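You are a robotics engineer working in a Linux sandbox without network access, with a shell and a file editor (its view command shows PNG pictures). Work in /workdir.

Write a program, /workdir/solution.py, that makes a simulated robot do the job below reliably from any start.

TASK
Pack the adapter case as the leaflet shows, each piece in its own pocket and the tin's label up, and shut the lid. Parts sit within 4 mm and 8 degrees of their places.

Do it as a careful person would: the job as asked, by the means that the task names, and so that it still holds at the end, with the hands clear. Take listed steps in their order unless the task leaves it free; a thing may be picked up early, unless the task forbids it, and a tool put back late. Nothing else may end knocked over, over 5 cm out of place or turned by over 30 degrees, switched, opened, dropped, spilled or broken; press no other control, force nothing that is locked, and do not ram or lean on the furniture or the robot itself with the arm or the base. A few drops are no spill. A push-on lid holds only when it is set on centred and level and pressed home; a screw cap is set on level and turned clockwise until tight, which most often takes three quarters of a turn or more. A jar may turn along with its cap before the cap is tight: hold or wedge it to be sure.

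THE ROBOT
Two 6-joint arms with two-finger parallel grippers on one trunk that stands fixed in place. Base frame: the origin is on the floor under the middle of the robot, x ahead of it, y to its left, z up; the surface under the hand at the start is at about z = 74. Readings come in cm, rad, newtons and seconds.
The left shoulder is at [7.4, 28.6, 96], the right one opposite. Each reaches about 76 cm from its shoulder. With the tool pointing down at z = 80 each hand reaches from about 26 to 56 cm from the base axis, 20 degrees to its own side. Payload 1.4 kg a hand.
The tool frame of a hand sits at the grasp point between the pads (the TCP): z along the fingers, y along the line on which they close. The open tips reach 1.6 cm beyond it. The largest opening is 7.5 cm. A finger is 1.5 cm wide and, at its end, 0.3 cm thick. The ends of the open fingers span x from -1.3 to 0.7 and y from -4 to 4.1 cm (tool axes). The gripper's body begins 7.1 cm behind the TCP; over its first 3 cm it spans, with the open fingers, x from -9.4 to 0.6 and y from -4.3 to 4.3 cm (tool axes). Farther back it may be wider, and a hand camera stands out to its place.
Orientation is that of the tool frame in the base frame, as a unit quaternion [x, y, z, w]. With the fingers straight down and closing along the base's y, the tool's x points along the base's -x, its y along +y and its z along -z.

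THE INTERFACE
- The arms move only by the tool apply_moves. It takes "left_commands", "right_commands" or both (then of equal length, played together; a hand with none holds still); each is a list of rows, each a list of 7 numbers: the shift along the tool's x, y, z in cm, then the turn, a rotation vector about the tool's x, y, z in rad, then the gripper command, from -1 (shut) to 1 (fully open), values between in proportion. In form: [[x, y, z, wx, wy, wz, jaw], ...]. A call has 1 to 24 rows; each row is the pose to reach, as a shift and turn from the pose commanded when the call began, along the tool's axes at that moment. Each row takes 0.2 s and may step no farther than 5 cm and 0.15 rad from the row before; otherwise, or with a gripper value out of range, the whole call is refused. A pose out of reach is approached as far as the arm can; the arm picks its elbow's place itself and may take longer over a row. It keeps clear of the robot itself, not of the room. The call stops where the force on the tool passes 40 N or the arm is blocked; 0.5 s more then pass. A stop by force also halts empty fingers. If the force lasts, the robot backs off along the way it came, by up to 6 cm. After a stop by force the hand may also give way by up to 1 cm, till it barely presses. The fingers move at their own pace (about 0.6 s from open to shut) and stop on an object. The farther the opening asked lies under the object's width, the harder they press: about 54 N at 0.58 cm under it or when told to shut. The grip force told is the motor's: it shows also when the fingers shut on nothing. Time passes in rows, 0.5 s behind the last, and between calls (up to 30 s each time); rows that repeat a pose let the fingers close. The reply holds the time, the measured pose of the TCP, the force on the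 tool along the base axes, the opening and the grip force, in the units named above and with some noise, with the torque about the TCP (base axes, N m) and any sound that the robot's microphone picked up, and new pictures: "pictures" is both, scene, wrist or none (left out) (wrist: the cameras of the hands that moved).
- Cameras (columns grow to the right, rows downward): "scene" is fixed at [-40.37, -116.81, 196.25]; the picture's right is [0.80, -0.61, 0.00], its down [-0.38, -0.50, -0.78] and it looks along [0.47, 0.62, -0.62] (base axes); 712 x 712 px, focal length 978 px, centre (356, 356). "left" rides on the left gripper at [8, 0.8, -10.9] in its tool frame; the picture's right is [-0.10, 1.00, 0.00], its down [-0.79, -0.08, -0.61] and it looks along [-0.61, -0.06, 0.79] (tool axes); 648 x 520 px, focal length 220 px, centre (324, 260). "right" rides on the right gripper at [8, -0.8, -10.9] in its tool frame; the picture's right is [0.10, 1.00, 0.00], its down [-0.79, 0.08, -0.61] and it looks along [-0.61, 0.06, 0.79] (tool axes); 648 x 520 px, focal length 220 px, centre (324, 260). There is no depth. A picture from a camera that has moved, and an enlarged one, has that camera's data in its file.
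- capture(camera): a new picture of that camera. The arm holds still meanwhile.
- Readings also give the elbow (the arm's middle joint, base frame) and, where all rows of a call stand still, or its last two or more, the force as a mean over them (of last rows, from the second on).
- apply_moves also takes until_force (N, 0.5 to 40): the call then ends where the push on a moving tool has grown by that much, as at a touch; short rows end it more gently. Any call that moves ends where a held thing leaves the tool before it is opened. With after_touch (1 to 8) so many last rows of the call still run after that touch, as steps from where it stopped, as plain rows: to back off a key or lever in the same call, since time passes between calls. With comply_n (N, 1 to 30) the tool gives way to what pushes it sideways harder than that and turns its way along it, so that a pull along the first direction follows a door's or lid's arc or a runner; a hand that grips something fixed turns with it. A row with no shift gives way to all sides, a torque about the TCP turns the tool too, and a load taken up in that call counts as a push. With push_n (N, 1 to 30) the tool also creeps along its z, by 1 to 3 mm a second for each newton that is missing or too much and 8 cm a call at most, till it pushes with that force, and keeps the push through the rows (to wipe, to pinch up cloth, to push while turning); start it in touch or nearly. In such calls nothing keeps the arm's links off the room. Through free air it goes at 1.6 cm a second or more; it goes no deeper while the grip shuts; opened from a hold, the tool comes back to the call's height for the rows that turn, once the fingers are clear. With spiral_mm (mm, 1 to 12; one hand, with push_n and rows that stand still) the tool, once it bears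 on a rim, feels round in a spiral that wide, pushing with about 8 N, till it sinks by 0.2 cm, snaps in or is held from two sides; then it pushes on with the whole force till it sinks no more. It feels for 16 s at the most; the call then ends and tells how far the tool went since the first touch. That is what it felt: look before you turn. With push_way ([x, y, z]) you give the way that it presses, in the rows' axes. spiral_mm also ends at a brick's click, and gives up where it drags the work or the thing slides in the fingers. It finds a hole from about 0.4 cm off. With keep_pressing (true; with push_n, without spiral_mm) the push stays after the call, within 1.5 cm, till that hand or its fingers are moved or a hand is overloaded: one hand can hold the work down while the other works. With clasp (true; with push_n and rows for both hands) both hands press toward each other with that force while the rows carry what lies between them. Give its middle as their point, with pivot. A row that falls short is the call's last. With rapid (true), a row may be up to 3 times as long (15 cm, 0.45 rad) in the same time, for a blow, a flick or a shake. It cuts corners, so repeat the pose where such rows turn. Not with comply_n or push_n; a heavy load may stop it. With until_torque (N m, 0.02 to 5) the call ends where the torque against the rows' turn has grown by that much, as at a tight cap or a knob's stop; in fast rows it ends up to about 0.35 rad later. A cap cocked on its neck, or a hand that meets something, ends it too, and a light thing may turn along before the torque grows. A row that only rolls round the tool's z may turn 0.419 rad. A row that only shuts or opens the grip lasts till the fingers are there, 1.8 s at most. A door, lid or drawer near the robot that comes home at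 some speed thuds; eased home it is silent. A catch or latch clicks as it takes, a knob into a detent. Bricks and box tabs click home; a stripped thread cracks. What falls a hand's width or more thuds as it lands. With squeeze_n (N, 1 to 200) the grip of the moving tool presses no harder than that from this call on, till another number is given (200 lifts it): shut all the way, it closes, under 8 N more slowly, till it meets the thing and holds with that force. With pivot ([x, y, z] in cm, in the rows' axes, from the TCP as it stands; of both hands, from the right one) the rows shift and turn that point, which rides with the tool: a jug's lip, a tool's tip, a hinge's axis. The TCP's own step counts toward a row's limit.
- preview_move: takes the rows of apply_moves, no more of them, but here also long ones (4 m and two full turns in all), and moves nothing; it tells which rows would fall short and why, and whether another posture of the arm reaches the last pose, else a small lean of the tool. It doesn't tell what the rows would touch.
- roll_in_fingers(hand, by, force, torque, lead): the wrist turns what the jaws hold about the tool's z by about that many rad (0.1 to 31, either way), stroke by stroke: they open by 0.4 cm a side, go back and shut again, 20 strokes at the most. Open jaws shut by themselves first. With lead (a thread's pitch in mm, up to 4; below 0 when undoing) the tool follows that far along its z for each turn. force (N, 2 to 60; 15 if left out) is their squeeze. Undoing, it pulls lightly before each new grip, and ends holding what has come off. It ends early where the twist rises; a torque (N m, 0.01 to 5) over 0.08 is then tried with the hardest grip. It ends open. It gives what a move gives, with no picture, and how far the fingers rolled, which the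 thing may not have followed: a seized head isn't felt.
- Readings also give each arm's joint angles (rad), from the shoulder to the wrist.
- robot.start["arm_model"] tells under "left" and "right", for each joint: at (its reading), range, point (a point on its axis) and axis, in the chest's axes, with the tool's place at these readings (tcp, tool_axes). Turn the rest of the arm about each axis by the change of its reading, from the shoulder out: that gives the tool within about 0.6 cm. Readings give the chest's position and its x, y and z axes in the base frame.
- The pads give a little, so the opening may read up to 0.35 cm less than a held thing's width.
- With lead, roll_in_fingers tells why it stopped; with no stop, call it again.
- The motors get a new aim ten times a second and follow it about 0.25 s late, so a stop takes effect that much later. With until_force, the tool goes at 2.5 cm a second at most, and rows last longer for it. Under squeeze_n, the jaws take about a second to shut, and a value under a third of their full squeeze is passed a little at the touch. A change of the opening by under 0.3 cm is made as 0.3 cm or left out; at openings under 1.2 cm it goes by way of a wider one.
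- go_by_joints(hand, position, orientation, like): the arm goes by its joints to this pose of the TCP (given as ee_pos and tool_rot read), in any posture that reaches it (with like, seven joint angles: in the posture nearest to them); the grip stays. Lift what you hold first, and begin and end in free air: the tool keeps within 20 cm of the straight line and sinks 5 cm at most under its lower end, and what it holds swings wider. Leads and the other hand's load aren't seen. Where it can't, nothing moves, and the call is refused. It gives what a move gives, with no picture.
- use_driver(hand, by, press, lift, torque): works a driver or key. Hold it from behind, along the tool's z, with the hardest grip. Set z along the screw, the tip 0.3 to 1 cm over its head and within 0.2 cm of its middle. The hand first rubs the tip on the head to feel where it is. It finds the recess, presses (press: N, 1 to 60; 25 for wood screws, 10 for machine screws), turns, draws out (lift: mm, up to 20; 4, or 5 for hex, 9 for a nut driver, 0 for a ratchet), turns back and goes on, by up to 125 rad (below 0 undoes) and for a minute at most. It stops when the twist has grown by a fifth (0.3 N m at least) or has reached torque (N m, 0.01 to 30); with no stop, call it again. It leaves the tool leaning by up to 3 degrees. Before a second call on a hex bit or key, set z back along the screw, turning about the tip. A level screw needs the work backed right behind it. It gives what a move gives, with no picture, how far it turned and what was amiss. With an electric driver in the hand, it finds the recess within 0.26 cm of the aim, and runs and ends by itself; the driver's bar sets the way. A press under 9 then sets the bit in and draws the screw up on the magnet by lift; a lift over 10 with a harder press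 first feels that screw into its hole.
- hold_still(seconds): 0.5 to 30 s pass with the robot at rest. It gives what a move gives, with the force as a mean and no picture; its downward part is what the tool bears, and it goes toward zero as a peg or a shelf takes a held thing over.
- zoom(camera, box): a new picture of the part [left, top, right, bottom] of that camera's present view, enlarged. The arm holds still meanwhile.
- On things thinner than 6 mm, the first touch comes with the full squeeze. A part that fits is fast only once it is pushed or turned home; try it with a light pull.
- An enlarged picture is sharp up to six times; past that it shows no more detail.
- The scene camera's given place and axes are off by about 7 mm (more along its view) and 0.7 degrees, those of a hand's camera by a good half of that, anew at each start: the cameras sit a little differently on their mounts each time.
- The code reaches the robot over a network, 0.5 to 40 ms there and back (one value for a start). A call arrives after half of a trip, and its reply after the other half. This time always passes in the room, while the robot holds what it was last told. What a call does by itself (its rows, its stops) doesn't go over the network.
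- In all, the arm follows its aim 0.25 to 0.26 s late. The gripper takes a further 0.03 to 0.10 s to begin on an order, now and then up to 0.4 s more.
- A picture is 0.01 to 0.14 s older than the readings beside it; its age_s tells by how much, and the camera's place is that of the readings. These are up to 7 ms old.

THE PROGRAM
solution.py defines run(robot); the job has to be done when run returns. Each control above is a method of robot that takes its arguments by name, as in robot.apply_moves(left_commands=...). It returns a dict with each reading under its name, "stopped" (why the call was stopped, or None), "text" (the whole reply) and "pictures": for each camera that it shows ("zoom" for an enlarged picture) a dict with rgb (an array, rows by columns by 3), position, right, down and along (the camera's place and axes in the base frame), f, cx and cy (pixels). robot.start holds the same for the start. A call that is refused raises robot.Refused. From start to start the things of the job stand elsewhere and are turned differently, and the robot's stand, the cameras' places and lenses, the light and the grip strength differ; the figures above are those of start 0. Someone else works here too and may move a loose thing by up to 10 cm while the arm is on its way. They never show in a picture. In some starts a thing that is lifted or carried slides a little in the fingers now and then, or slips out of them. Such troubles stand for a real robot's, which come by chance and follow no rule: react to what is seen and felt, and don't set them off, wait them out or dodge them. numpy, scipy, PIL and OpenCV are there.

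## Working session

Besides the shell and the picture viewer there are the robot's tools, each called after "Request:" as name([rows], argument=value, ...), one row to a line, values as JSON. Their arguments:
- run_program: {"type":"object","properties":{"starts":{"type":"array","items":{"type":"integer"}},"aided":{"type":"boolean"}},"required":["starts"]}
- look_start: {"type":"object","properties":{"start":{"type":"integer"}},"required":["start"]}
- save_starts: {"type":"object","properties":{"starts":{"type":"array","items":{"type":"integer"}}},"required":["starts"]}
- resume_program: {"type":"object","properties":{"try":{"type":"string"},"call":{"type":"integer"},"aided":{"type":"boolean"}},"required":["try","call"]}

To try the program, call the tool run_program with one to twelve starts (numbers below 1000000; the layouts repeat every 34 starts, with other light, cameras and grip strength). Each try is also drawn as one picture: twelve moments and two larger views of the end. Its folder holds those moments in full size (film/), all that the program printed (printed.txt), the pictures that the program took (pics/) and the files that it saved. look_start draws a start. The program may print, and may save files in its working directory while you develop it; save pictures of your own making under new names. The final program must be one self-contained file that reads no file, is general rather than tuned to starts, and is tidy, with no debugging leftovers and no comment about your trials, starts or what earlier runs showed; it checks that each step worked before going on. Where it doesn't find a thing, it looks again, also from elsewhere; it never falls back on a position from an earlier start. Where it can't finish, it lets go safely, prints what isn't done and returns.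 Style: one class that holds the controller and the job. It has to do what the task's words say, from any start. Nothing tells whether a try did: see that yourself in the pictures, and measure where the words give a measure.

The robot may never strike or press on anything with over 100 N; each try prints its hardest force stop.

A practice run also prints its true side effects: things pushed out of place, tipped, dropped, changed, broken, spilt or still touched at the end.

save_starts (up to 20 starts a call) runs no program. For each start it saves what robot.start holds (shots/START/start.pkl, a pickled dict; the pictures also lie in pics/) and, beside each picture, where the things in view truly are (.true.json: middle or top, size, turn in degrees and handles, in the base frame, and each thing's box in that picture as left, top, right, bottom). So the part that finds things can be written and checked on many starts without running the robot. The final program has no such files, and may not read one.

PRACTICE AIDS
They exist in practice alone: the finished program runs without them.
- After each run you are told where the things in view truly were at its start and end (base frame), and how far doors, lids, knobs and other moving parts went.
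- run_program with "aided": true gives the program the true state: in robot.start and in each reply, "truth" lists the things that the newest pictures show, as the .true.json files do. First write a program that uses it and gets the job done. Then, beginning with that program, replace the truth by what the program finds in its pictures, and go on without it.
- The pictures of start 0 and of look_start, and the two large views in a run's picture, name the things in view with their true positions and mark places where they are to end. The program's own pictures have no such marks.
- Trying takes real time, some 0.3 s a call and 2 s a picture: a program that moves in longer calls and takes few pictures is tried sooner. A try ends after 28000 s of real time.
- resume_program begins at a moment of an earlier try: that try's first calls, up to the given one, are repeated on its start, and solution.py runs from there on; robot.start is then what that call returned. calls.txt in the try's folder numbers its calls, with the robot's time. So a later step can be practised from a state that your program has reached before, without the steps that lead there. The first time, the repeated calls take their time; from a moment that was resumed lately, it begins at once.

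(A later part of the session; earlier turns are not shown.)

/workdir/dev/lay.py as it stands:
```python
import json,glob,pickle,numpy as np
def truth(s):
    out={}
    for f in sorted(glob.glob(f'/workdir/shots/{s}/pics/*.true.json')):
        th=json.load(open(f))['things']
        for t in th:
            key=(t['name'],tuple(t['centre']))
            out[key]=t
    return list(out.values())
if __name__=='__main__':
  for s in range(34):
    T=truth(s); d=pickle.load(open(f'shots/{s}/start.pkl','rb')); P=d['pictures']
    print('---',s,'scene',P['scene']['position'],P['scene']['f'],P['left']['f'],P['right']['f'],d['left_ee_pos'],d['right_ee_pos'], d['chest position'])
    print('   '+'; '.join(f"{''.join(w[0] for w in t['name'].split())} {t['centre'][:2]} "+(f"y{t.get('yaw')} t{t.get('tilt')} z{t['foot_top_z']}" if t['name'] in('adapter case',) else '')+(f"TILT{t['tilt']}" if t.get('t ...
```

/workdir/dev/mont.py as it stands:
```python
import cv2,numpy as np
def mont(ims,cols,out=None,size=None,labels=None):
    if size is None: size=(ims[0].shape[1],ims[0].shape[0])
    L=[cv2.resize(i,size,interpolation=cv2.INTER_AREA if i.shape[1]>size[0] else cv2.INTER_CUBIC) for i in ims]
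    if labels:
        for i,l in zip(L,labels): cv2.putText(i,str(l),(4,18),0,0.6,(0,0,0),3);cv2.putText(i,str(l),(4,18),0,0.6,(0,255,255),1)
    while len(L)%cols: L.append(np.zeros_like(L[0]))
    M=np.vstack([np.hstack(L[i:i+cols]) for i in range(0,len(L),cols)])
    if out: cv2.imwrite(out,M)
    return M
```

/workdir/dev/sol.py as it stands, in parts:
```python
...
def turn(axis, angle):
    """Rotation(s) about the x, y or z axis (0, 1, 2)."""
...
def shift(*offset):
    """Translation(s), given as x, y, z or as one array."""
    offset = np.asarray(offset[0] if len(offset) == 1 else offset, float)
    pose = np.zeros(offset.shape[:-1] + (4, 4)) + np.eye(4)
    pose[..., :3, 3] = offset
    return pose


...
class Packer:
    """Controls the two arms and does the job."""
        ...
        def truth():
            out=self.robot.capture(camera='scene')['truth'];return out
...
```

View /workdir/dev/m0.png

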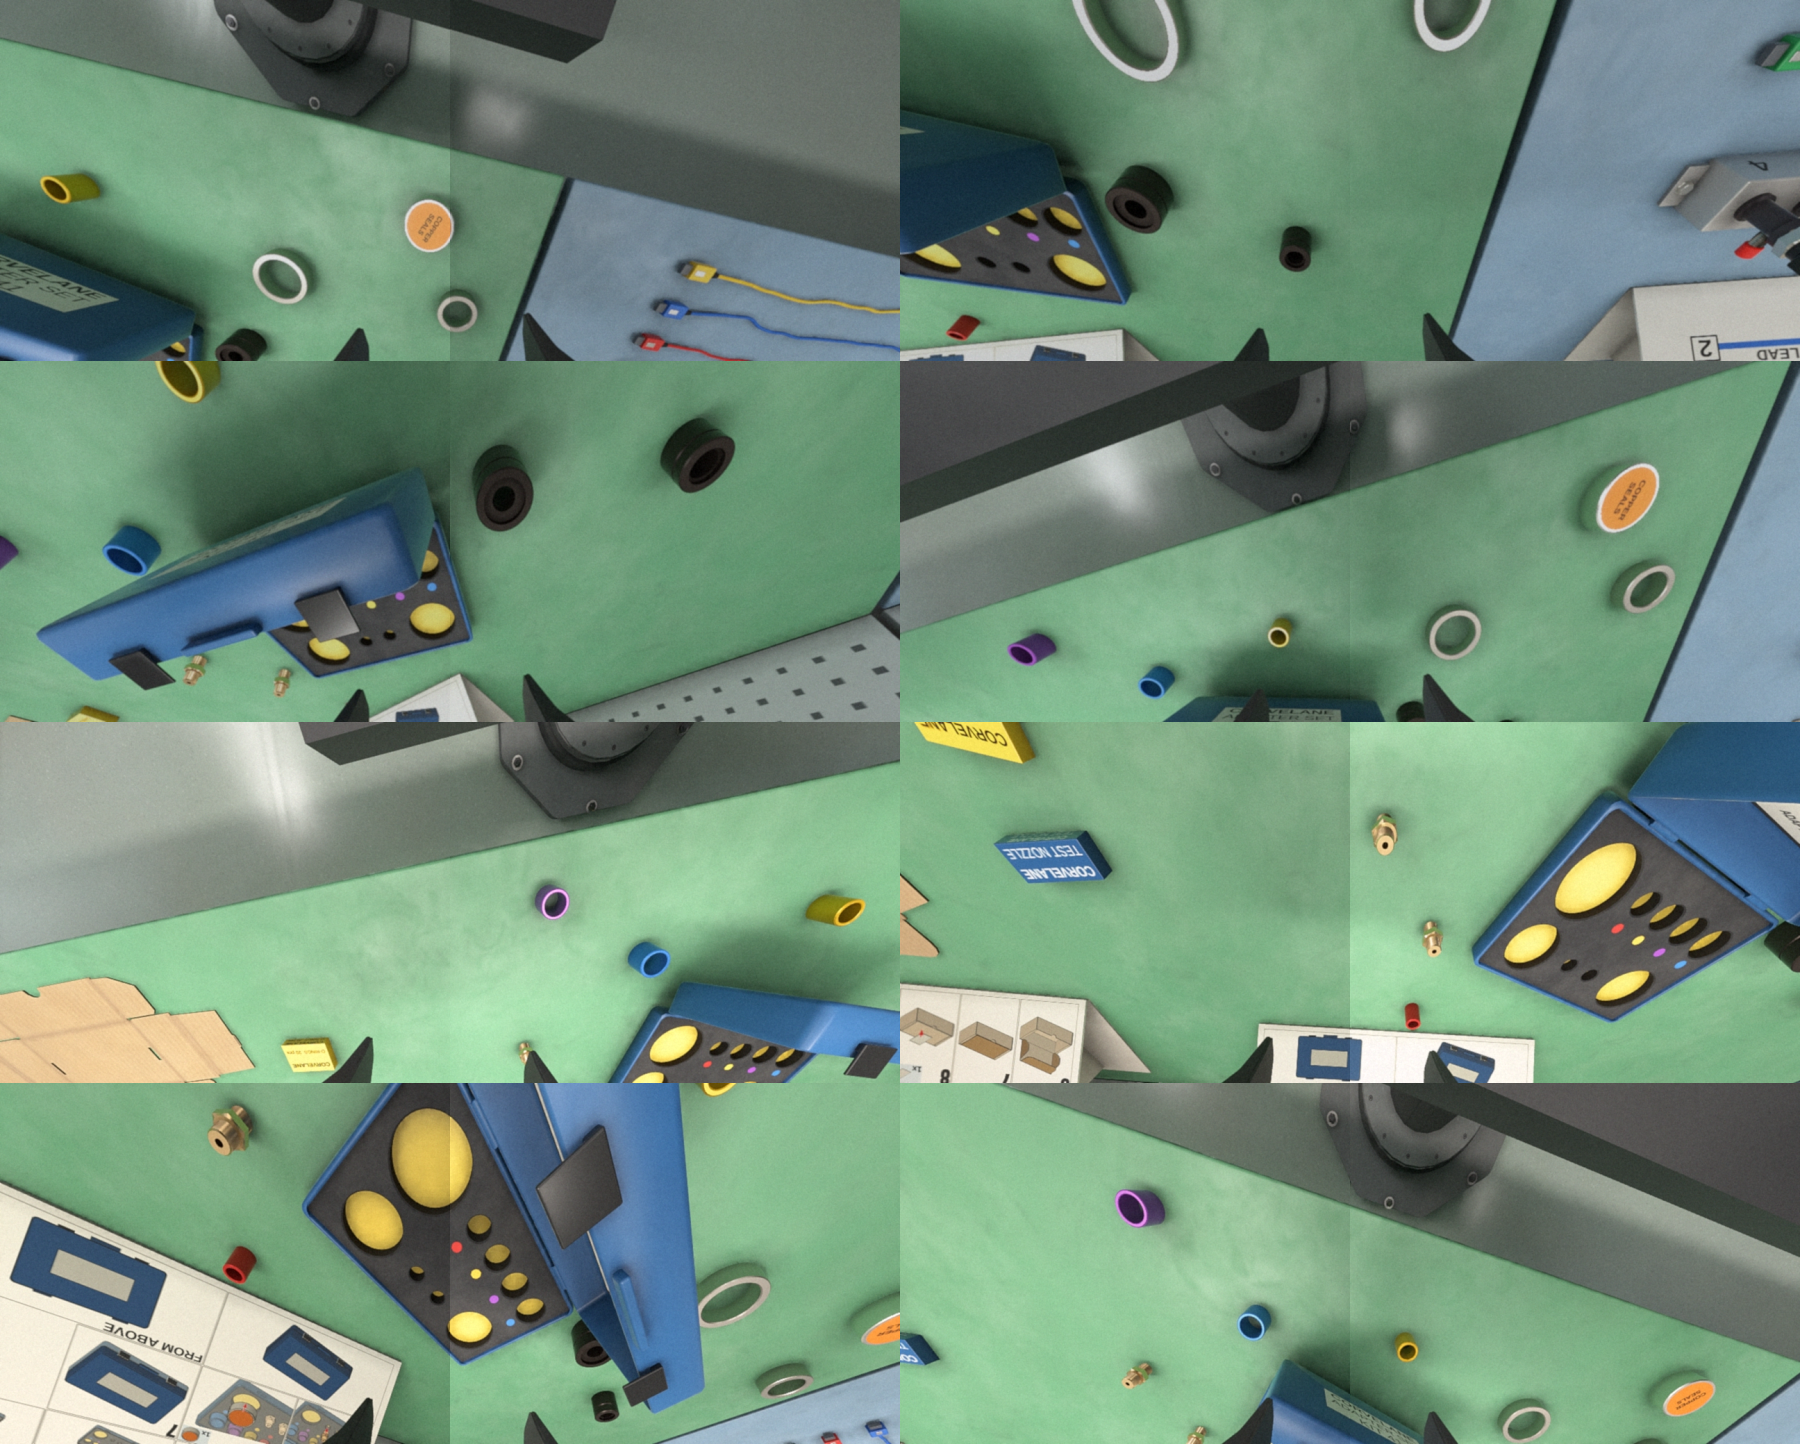

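Request:
run_program(starts=[6,8,12,16,20,24,27,28])

```text
start 6: the program ran to its end; ended at 30 s after 28 calls; force stops 0; side effects: none; picture: runs/012_start6/film.png
truly, at the start (base frame, cm): adapter case middle [58.5, 6.5, 75.3], turned -81.0 degrees; large pilot ring middle [55.3, 27.5, 75.1], turned -104.0 degrees; large drive hub middle [41.9, 23.1, 76.1], turned 169.0 degrees; small pilot ring middle [33.2, 29.7, 75.1], turned 44.0 degrees; small drive hub middle [53.7, 36.9, 75.9], turned -74.0 degrees; red injector sleeve middle [42.4, -11.4, 75.6], turned -77.0 degrees; yellow injector sleeve middle [23.4, -15.0, 75.6], turned 68.0 degrees; purple injector sleeve middle [47.3, -34.9, 75.6], turned 159.0 degrees; blue injector sleeve middle [44.2, -19.5, 75.6], turned 45.0 degrees; brass adapter middle [38.1, -29.5, 76.1], turned -153.0 degrees; brass adapter middle [33.5, -10.4, 76.1], turned 14.0 degrees; seal tin middle [29.1, -0.3, 75.3], turned -142.0 degrees; leaflet middle [68.7, -29.9, 87.3], turned -100.0 degrees
truly, at the end (base frame, cm): adapter case middle [58.5, 6.5, 75.3], turned -81.0 degrees; large pilot ring middle [55.3, 27.5, 75.1], turned -104.0 degrees; large drive hub middle [41.9, 23.1, 76.1], turned 169.0 degrees; small pilot ring middle [33.2, 29.7, 75.1], turned 44.0 degrees; small drive hub middle [53.7, 36.9, 75.9], turned -74.0 degrees; red injector sleeve middle [42.4, -11.4, 75.6], turned -77.0 degrees; yellow injector sleeve middle [23.4, -15.0, 75.6], turned 68.0 degrees; purple injector sleeve middle [47.3, -34.9, 75.6], turned 159.0 degrees; blue injector sleeve middle [44.2, -19.5, 75.6], turned 45.0 degrees; brass adapter middle [38.1, -29.5, 76.1], turned -153.0 degrees; brass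 adapter middle [33.5, -10.4, 76.1], turned 14.0 degrees; seal tin middle [29.1, -0.3, 75.3], turned -142.0 degrees; o-ring carton middle [36.5, -59.5, 74.8], turned -96.0 degrees; yellow square plug middle [24.0, 67.3, 74.8], turned 180.0 degrees; blue square plug middle [29.0, 67.3, 74.8], turned 180.0 degrees; nozzle carton middle [45.5, -59.5, 74.9], turned -82.0 degrees
truly, parts that move: adapter case lid turns from 0 (shut) to 105 (open) degrees: 105 at the start, 105 to 105 on the way, 105 at the end

start 8: the program ran to its end; ended at 29 s after 28 calls; force stops 0; side effects: none; picture: runs/012_start8/film.png
truly, at the start (base frame, cm): adapter case middle [46.5, 15.8, 75.3], turned -93.0 degrees; large pilot ring middle [57.7, 34.2, 75.1], turned -72.0 degrees; large drive hub middle [30.3, 12.1, 76.1], turned -69.0 degrees; small pilot ring middle [38.8, 36.4, 75.1], turned 106.0 degrees; red injector sleeve middle [48.4, -27.7, 75.6], turned 103.0 degrees; yellow injector sleeve middle [33.0, 3.9, 75.6], turned -18.0 degrees; purple injector sleeve middle [50.2, -22.2, 75.6], turned 80.0 degrees; blue injector sleeve middle [46.0, -3.9, 75.6], turned -23.0 degrees; brass adapter middle [34.2, -9.7, 76.1], turned -94.0 degrees; brass adapter middle [38.1, -9.1, 76.1], turned 121.0 degrees; seal tin middle [38.4, 47.7, 75.3], turned -75.0 degrees; o-ring carton middle [41.5, -49.5, 74.8], turned -96.0 degrees; nozzle carton middle [50.5, -49.5, 74.9], turned -82.0 degrees; adapter case lid middle [58.7, 15.1, 83.3], turned to 105.0 degrees (shut 0.0, open 105.0); brown mailer left inner wall middle [38.0, -61.9, 74.1], turned to -0.0 degrees (shut 90.0, open 0.0); brown mailer left wall top middle [38.0, -65.0, 74.1], turned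 to -0.0 degrees (shut 90.0, open 0.0)
truly, at the end (base frame, cm): adapter case middle [46.5, 15.8, 75.3], turned -93.0 degrees; large pilot ring middle [57.7, 34.2, 75.1], turned -72.0 degrees; large drive hub middle [30.3, 12.1, 76.1], turned -69.0 degrees; small pilot ring middle [38.8, 36.4, 75.1], turned 106.0 degrees; red injector sleeve middle [48.4, -27.7, 75.6], turned 103.0 degrees; yellow injector sleeve middle [33.0, 3.9, 75.6], turned -18.0 degrees; purple injector sleeve middle [50.2, -22.2, 75.6], turned 80.0 degrees; blue injector sleeve middle [46.0, -3.9, 75.6], turned -23.0 degrees; brass adapter middle [34.2, -9.7, 76.1], turned -94.0 degrees; brass adapter middle [38.1, -9.1, 76.1], turned 121.0 degrees; seal tin middle [38.4, 47.7, 75.3], turned -75.0 degrees; o-ring carton middle [41.5, -49.5, 74.8], turned -96.0 degrees; brown mailer left inner wall middle [38.0, -61.9, 74.1], turned to -0.0 degrees (shut 90.0, open 0.0); brown mailer left wall top middle [38.0, -65.0, 74.1], turned to -0.0 degrees (shut 90.0, open 0.0); nozzle carton middle [50.5, -49.5, 74.9], turned -82.0 degrees; brown mailer left front ear middle [30.1, -69.3, 74.1], turned to -0.0 degrees (shut 90.0, open 0.0)
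truly, parts that move: adapter case lid turns from 0 (shut) to 105 (open) degrees: 105 at the start, 105 to 105 on the way, 105 at the end; brown mailer left inner wall turns from 90 (shut) to 0 (open) degrees: -0 at the start, -0 to -0 on the way, -0 at the end; brown mailer left wall top turns from 90 (shut) to 0 (open) degrees: -0 at the start, -0 to -0 on the way, -0 at the end; brown mailer left front ear turns from 90 (shut) to 0 (open) degrees: -0 at the start, -0 to -0 on the way, -0 at the end

start 12: the program ran to its end; ended at 31 s after 28 calls; force stops 0; side effects: none; picture: runs/012_start12/film.png
truly, at the start (base frame, cm): adapter case middle [50.2, 4.4, 75.3], turned 92.0 degrees; large pilot ring middle [60.1, 38.4, 75.1], turned -99.0 degrees; large drive hub middle [32.6, 21.8, 76.1], turned 174.0 degrees; small pilot ring middle [50.9, 28.3, 75.1], turned -7.0 degrees; small drive hub middle [67.0, 30.7, 75.9], turned 50.0 degrees; red injector sleeve middle [55.0, -13.9, 75.6], turned -73.0 degrees; yellow injector sleeve middle [28.1, -23.4, 75.6], turned 69.0 degrees; purple injector sleeve middle [36.1, -11.8, 75.6], turned -42.0 degrees; blue injector sleeve middle [34.3, 3.0, 75.6], turned -50.0 degrees; brass adapter middle [49.7, -12.2, 76.1], turned -53.0 degrees; brass adapter middle [23.6, -2.6, 76.1], turned -141.0 degrees; seal tin middle [24.7, 25.6, 75.3], turned 119.0 degrees; adapter case lid middle [38.0, 3.9, 83.3], turned to 105.0 degrees (shut 0.0, open 105.0)
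truly, at the end (base frame, cm): adapter case middle [50.2, 4.4, 75.3], turned 92.0 degrees; large pilot ring middle [60.1, 38.4, 75.1], turned -99.0 degrees; large drive hub middle [32.6, 21.8, 76.1], turned 174.0 degrees; small pilot ring middle [50.9, 28.3, 75.1], turned -7.0 degrees; small drive hub middle [67.0, 30.7, 75.9], turned 50.0 degrees; red injector sleeve middle [55.0, -13.9, 75.6], turned -73.0 degrees; yellow injector sleeve middle [28.1, -23.4, 75.6], turned 69.0 degrees; purple injector sleeve middle [36.1, -11.8, 75.6], turned -42.0 degrees; blue injector sleeve middle [34.3, 3.0, 75.6], turned -50.0 degrees; brass adapter middle [49.7, -12.2, 76.1], turned -53.0 degrees; brass adapter middle [23.6, -2.6, 76.1], turned -141.0 degrees; seal tin middle [24.7, 25.6, 75.3], turned 119.0 degrees; o-ring carton middle [36.5, -49.5, 74.8], turned -96.0 degrees; brown mailer left inner wall middle [33.0, -61.9, 74.1], turned to -0.0 degrees (shut 90.0, open 0.0); nozzle carton middle [45.5, -49.5, 74.9], turned -82.0 degrees; brown mailer left wall top middle [33.0, -65.0, 74.1], turned to -0.0 degrees (shut 90.0, open 0.0)
truly, parts that move: adapter case lid turns from 0 (shut) to 105 (open) degrees: 105 at the start, 105 to 105 on the way, 105 at the end; brown mailer left inner wall turns from 90 (shut) to 0 (open) degrees: -0 at the start, -0 to -0 on the way, -0 at the end; brown mailer left wall top turns from 90 (shut) to 0 (open) degrees: -0 at the start, -0 to -0 on the way, -0 at the end

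start 16: the program ran to its end; ended at 31 s after 28 calls; force stops 0; side effects: none; picture: runs/012_start16/film.png
truly, at the start (base frame, cm): adapter case middle [49.1, 8.3, 75.3], turned -168.0 degrees; large pilot ring middle [55.2, 38.2, 75.1], turned 101.0 degrees; large drive hub middle [36.2, 29.3, 76.1], turned 92.0 degrees; small pilot ring middle [46.3, 33.8, 75.1], turned -88.0 degrees; small drive hub middle [24.2, 38.4, 75.9], turned 80.0 degrees; red injector sleeve middle [29.6, -3.5, 75.6], turned -14.0 degrees; yellow injector sleeve middle [55.0, -5.2, 75.6], turned 6.0 degrees; purple injector sleeve middle [42.4, -33.7, 75.6], turned 91.0 degrees; blue injector sleeve middle [52.2, -22.0, 75.6], turned -107.0 degrees; brass adapter middle [67.1, 0.7, 76.1], turned 73.0 degrees; brass adapter middle [30.5, 17.3, 76.1], turned 170.0 degrees; seal tin middle [48.5, 23.8, 75.3], turned 28.0 degrees; adapter case lid middle [51.6, -3.6, 83.3], turned to 105.0 degrees (shut 0.0, open 105.0); leaflet middle [70.6, -28.0, 87.3], turned -89.0 degrees
truly, at the end (base frame, cm): adapter case middle [49.1, 8.3, 75.3], turned -168.0 degrees; large pilot ring middle [55.2, 38.2, 75.1], turned 101.0 degrees; large drive hub middle [36.2, 29.3, 76.1], turned 92.0 degrees; small pilot ring middle [46.3, 33.8, 75.1], turned -88.0 degrees; small drive hub middle [24.2, 38.4, 75.9], turned 80.0 degrees; red injector sleeve middle [29.6, -3.5, 75.6], turned -14.0 degrees; yellow injector sleeve middle [55.0, -5.2, 75.6], turned 6.0 degrees; purple injector sleeve middle [42.4, -33.7, 75.6], turned 91.0 degrees; blue injector sleeve middle [52.2, -22.0, 75.6], turned -107.0 degrees; brass adapter middle [67.1, 0.7, 76.1], turned 73.0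 degrees; brass adapter middle [30.5, 17.3, 76.1], turned 170.0 degrees; seal tin middle [48.5, 23.8, 75.3], turned 28.0 degrees; o-ring carton middle [36.5, -54.5, 74.8], turned -96.0 degrees; nozzle carton middle [45.5, -54.5, 74.9], turned -82.0 degrees; brown mailer left inner wall middle [33.0, -66.9, 74.1], turned to -0.0 degrees (shut 90.0, open 0.0); brown mailer left wall top middle [33.0, -70.0, 74.1], turned to -0.0 degrees (shut 90.0, open 0.0)
truly, parts that move: adapter case lid turns from 0 (shut) to 105 (open) degrees: 105 at the start, 105 to 105 on the way, 105 at the end; brown mailer left inner wall turns from 90 (shut) to 0 (open) degrees: -0 at the start, -0 to -0 on the way, -0 at the end; brown mailer left wall top turns from 90 (shut) to 0 (open) degrees: -0 at the start, -0 to -0 on the way, -0 at the end

start 20: the program ran to its end; ended at 31 s after 28 calls; force stops 0; side effects: none; picture: runs/012_start20/film.png
truly, at the start (base frame, cm): adapter case middle [53.0, 18.6, 75.3], turned 167.0 degrees; large pilot ring middle [28.8, 49.0, 75.1], turned -24.0 degrees; large drive hub middle [29.1, 18.7, 76.1], turned 88.0 degrees; small pilot ring middle [22.7, 34.7, 75.1], turned 102.0 degrees; small drive hub middle [30.1, 37.2, 75.9], turned -50.0 degrees; red injector sleeve middle [34.8, 10.2, 75.6], turned 3.0 degrees; yellow injector sleeve middle [24.1, 11.2, 75.6], turned 13.0 degrees; purple injector sleeve middle [22.7, -12.3, 75.6], turned 102.0 degrees; blue injector sleeve middle [41.4, -18.7, 75.6], turned 31.0 degrees; brass adapter middle [27.6, 25.3, 76.1], turned 139.0 degrees; brass adapter middle [25.9, 6.4, 76.1], turned -41.0 degrees; seal tin middle [39.8, 35.2, 75.3], turned 114.0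 degrees; adapter case lid middle [50.2, 6.7, 83.3], turned to 105.0 degrees (shut 0.0, open 105.0)
truly, at the end (base frame, cm): adapter case middle [53.0, 18.6, 75.3], turned 167.0 degrees; large pilot ring middle [28.8, 49.0, 75.1], turned -24.0 degrees; large drive hub middle [29.1, 18.7, 76.1], turned 88.0 degrees; small pilot ring middle [22.7, 34.7, 75.1], turned 102.0 degrees; small drive hub middle [30.1, 37.2, 75.9], turned -50.0 degrees; red injector sleeve middle [34.8, 10.2, 75.6], turned 3.0 degrees; yellow injector sleeve middle [24.1, 11.2, 75.6], turned 13.0 degrees; purple injector sleeve middle [22.7, -12.3, 75.6], turned 102.0 degrees; blue injector sleeve middle [41.4, -18.7, 75.6], turned 31.0 degrees; brass adapter middle [27.6, 25.3, 76.1], turned 139.0 degrees; brass adapter middle [25.9, 6.4, 76.1], turned -41.0 degrees; seal tin middle [39.8, 35.2, 75.3], turned 114.0 degrees; o-ring carton middle [36.5, -49.5, 74.8], turned -96.0 degrees; brown mailer left inner wall middle [33.0, -61.9, 74.1], turned to -0.0 degrees (shut 90.0, open 0.0); nozzle carton middle [45.5, -49.5, 74.9], turned -82.0 degrees; brown mailer left wall top middle [33.0, -65.0, 74.1], turned to -0.0 degrees (shut 90.0, open 0.0)
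truly, parts that move: adapter case lid turns from 0 (shut) to 105 (open) degrees: 105 at the start, 105 to 105 on the way, 105 at the end; brown mailer left inner wall turns from 90 (shut) to 0 (open) degrees: -0 at the start, -0 to -0 on the way, -0 at the end; brown mailer left wall top turns from 90 (shut) to 0 (open) degrees: -0 at the start, -0 to -0 on the way, -0 at the end

start 24: the program ran to its end; ended at 31 s after 28 calls; force stops 0; side effects: none; picture: runs/012_start24/film.png
truly, at the start (base frame, cm): adapter case middle [61.4, 19.7, 75.3], turned 155.0 degrees; large pilot ring middle [40.6, 17.4, 75.1], turned -87.0 degrees; large drive hub middle [26.5, 49.8, 76.1], turned 116.0 degrees; small pilot ring middle [29.3, 36.4, 75.1], turned 160.0 degrees; small drive hub middle [60.8, 35.4, 75.9], turned -152.0 degrees; red injector sleeve middle [36.4, 2.4, 75.6], turned -14.0 degrees; yellow injector sleeve middle [53.5, -19.5, 75.6], turned -138.0 degrees; purple injector sleeve middle [29.4, -14.0, 75.6], turned 29.0 degrees; blue injector sleeve middle [31.9, -8.7, 75.6], turned -55.0 degrees; brass adapter middle [32.6, -3.5, 76.1], turned -176.0 degrees; brass adapter middle [51.5, -6.3, 76.1], turned -34.0 degrees; seal tin middle [48.0, 44.1, 75.3], turned 17.0 degrees; adapter case lid middle [56.3, 8.7, 83.3], turned to 105.0 degrees (shut 0.0, open 105.0)
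truly, at the end (base frame, cm): adapter case middle [61.4, 19.7, 75.3], turned 155.0 degrees; large pilot ring middle [40.6, 17.4, 75.1], turned -87.0 degrees; large drive hub middle [26.5, 49.8, 76.1], turned 116.0 degrees; small pilot ring middle [29.3, 36.4, 75.1], turned 160.0 degrees; small drive hub middle [60.8, 35.4, 75.9], turned -152.0 degrees; red injector sleeve middle [36.4, 2.4, 75.6], turned -14.0 degrees; yellow injector sleeve middle [53.5, -19.5, 75.6], turned -138.0 degrees; purple injector sleeve middle [29.4, -14.0, 75.6], turned 29.0 degrees; blue injector sleeve middle [31.9, -8.7, 75.6], turned -55.0 degrees; brass adapter middle [32.6, -3.5, 76.1], turned -176.0 degrees; brass adapter middle [51.5, -6.3, 76.1], turned -34.0 degrees; seal tin middle [48.0, 44.1, 75.3], turned 17.0 degrees; o-ring carton middle [36.5, -49.5, 74.8], turned -96.0 degrees; nozzle carton middle [45.5, -49.5, 74.9], turned -82.0 degrees; brown mailer left inner wall middle [33.0, -61.9, 74.1], turned to -0.0 degrees (shut 90.0, open 0.0); brown mailer left wall top middle [33.0, -65.0, 74.1], turned to -0.0 degrees (shut 90.0, open 0.0)
truly, parts that move: adapter case lid turns from 0 (shut) to 105 (open) degrees: 105 at the start, 105 to 105 on the way, 105 at the end; brown mailer left lid wing turns from 90 (shut) to 0 (open) degrees: 0 at the start, 0 to 0 on the way, 0 at the end; brown mailer left inner wall turns from 90 (shut) to 0 (open) degrees: -0 at the start, -0 to -0 on the way, -0 at the end; brown mailer left wall top turns from 90 (shut) to 0 (open) degrees: -0 at the start, -0 to -0 on the way, -0 at the end

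start 27: the program ran to its end; ended at 31 s after 28 calls; force stops 0; side effects: none; picture: runs/012_start27/film.png
truly, at the start (base frame, cm): adapter case middle [48.4, -4.0, 75.3], turned -82.0 degrees; large pilot ring middle [52.0, 18.6, 75.1], turned 165.0 degrees; large drive hub middle [64.5, 9.5, 76.1], turned 61.0 degrees; small pilot ring middle [33.7, 22.9, 75.1], turned -141.0 degrees; small drive hub middle [56.3, 26.7, 75.9], turned 146.0 degrees; red injector sleeve middle [34.3, -3.7, 75.6], turned 68.0 degrees; yellow injector sleeve middle [46.2, -35.6, 75.6], turned 39.0 degrees; purple injector sleeve middle [50.0, -30.6, 75.6], turned 62.0 degrees; blue injector sleeve middle [53.0, -36.0, 75.6], turned 67.0 degrees; brass adapter middle [33.3, -19.1, 76.1], turned -36.0 degrees; brass adapter middle [29.5, -4.7, 76.1], turned 167.0 degrees; seal tin middle [31.8, 5.7, 75.3], turned 173.0 degrees; adapter case lid middle [60.4, -2.3, 83.3], turned to 105.0 degrees (shut 0.0, open 105.0)
truly, at the end (base frame, cm): adapter case middle [48.4, -4.0, 75.3], turned -82.0 degrees; large pilot ring middle [52.0, 18.6, 75.1], turned 165.0 degrees; large drive hub middle [64.5, 9.5, 76.1], turned 61.0 degrees; small pilot ring middle [33.7, 22.9, 75.1], turned -141.0 degrees; small drive hub middle [56.3, 26.7, 75.9], turned 146.0 degrees; red injector sleeve middle [34.3, -3.7, 75.6], turned 68.0 degrees; yellow injector sleeve middle [46.2, -35.6, 75.6], turned 39.0 degrees; purple injector sleeve middle [50.0, -30.6, 75.6], turned 62.0 degrees; blue injector sleeve middle [53.0, -36.0, 75.6], turned 67.0 degrees; brass adapter middle [33.3, -19.1, 76.1], turned -36.0 degrees; brass adapter middle [29.5, -4.7, 76.1],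 turned 167.0 degrees; seal tin middle [31.8, 5.7, 75.3], turned 173.0 degrees; yellow square plug middle [29.0, 57.3, 74.8], turned 180.0 degrees; blue square plug middle [34.0, 57.3, 74.8], turned 180.0 degrees; red square plug middle [39.0, 57.3, 74.8], turned 180.0 degrees; green square plug middle [44.0, 57.3, 74.8], turned 180.0 degrees
truly, parts that move: adapter case lid turns from 0 (shut) to 105 (open) degrees: 105 at the start, 105 to 105 on the way, 105 at the end

start 28: the program ran to its end; ended at 28 s after 28 calls; force stops 0; side effects: none; picture: runs/012_start28/film.png
truly, at the start (base frame, cm): adapter case middle [51.9, -8.4, 75.3], turned 151.0 degrees; large pilot ring middle [58.9, 14.0, 75.1], turned 115.0 degrees; large drive hub middle [71.7, 11.6, 76.1], turned 88.0 degrees; small pilot ring middle [39.9, 27.8, 75.1], turned -121.0 degrees; small drive hub middle [49.5, 16.8, 75.9], turned 54.0 degrees; red injector sleeve middle [34.1, -25.7, 75.6], turned 69.0 degrees; yellow injector sleeve middle [32.7, -32.4, 75.6], turned -25.0 degrees; purple injector sleeve middle [62.1, -30.8, 75.6], turned -102.0 degrees; blue injector sleeve middle [59.0, -25.6, 75.6], turned -121.0 degrees; brass adapter middle [46.4, -37.6, 76.1], turned -54.0 degrees; brass adapter middle [45.9, -23.8, 76.1], turned -156.0 degrees; seal tin middle [39.5, 16.1, 75.3], turned 104.0 degrees; adapter case lid middle [46.0, -19.0, 83.3], turned to 105.0 degrees (shut 0.0, open 105.0); yellow square plug middle [34.0, 62.3, 74.8], turned 180.0 degrees; blue square plug middle [39.0, 62.3, 74.8], turned 180.0 degrees; red square plug middle [44.0, 62.3, 74.8], turned 180.0 degrees
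truly, at the end (base frame, cm): adapter case middle [51.9, -8.4, 75.3], turned 151.0 degrees; large pilot ring middle [58.9, 14.0, 75.1], turned 115.0 degrees; large drive hub middle [71.7, 11.6, 76.1], turned 88.0 degrees; small pilot ring middle [39.9, 27.8, 75.1], turned -121.0 degrees; small drive hub middle [49.5, 16.8, 75.9], turned 54.0 degrees; red injector sleeve middle [34.1, -25.7, 75.6], turned 69.0 degrees; yellow injector sleeve middle [32.7, -32.4, 75.6], turned -25.0 degrees; purple injector sleeve middle [62.1, -30.8, 75.6], turned -102.0 degrees; blue injector sleeve middle [59.0, -25.6, 75.6], turned -121.0 degrees; brass adapter middle [46.4, -37.6, 76.1], turned -54.0 degrees; brass adapter middle [45.9, -23.8, 76.1], turned -156.0 degrees; seal tin middle [39.5, 16.1, 75.3], turned 104.0 degrees; yellow square plug middle [34.0, 62.3, 74.8], turned 180.0 degrees; blue square plug middle [39.0, 62.3, 74.8], turned 180.0 degrees; red square plug middle [44.0, 62.3, 74.8], turned 180.0 degrees; adapter case lid middle [46.0, -19.0, 83.3], turned to 105.0 degrees (shut 0.0, open 105.0)
truly, parts that move: adapter case lid turns from 0 (shut) to 105 (open) degrees: 105 at the start, 105 to 105 on the way, 105 at the end; brown mailer left inner wall turns from 90 (shut) to 0 (open) degrees: -0 at the start, -0 to -0 on the way, -0 at the end
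```

```bash
cd /workdir/dev; cat > off.py <<'E'
import pickle,cv2,glob,numpy as np,importlib,time
from types import SimpleNamespace as R
from lay import truth
from mont import mont
np.set_printoptions(precision=2,suppress=True,linewidth=170)
import sol
from sol import *
RUNS=sorted(glob.glob('../runs/01[12]_start*'))
def load(run):
    s=int(run.split('start')[1]);L=pickle.load(open(run+'/log.pkl','rb'))
    P=Packer(R(start=pickle.load(open(f'../shots/{s%34}/start.pkl','rb'))))
    V=[]
    for d in L:
        arm=P.arms[d['arm']=='right'];arm.mount=d['mount']
        V.append(R(arm=arm,q=d['q'],opening=d['opening'],raw=cv2.imdecode(d['png'],1),f=d['f'],centre=d['centre'],d=d))
    return s,P,V
def tcase(s):
    c=[t for t in truth(s%34) if t['name']=='adapter case'][0];return shift(*c['centre'][:2],74)@turn(2,np.radians(c['yaw']))
E
python -c "
from off import *
for run in RUNS:
    s,P,V=load(run);o=[]
    for v in V[1],V[2],V[5],V[6]:
        a=v.raw.reshape(-1,3)/255.;r,g,b=a.T;m=(g>1.12*r)&(g>1.05*b)&(g>.2);c=np.median(a[m],0);o.append((c/[c[1],1,c[1]]).round(2))
    print(s,*o,V[0].f,V[4].f,V[0].centre)
ims=[]
for run in RUNS[:6]:
    s,P,V=load(run)
    for k in(0,4):
        m=np.max([v.raw for v in V[k:k+4]],0)[420:520,470:830,::-1];ims.append(m.copy())
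mont(ims,3,'m0.png',(540,150))
"
```

```text
0 [0.72 0.59 0.72] [0.7  0.59 0.71] [0.7  0.61 0.74] [0.69 0.61 0.73] 439.4 439.4 [647.5 519.5]
7 [0.71 0.56 0.78] [0.68 0.58 0.77] [0.72 0.7  0.76] [0.71 0.68 0.75] 439.4 439.4 [647.5 519.5]
12 [0.75 0.65 0.79] [0.73 0.67 0.77] [0.67 0.66 0.76] [0.68 0.63 0.76] 439.4 439.4 [647.5 519.5]
16 [0.7  0.6  0.77] [0.69 0.65 0.75] [0.69 0.67 0.77] [0.69 0.59 0.76] 439.4 439.4 [647.5 519.5]
20 [0.68 0.68 0.8 ] [0.69 0.76 0.81] [0.68 0.64 0.78] [0.68 0.59 0.78] 439.4 439.4 [647.5 519.5]
24 [0.71 0.6  0.77] [0.7  0.6  0.78] [0.7  0.65 0.8 ] [0.69 0.64 0.78] 439.4 439.4 [647.5 519.5]
27 [0.79 0.75 0.74] [0.77 0.72 0.73] [0.76 0.76 0.74] [0.74 0.72 0.72] 439.4 439.4 [647.5 519.5]
28 [0.76 0.67 0.76] [0.74 0.62 0.75] [0.73 0.85 0.78] [0.73 0.79 0.77] 439.4 439.4 [647.5 519.5]
6 [0.71 0.62 0.78] [0.72 0.67 0.78] [0.7  0.61 0.78] [0.69 0.56 0.77] 439.4 439.4 [647.5 519.5]
8 [0.72 0.69 0.79] [0.71 0.74 0.79] [0.72 0.74 0.78] [0.73 0.64 0.77] 439.4 439.4 [647.5 519.5]
```

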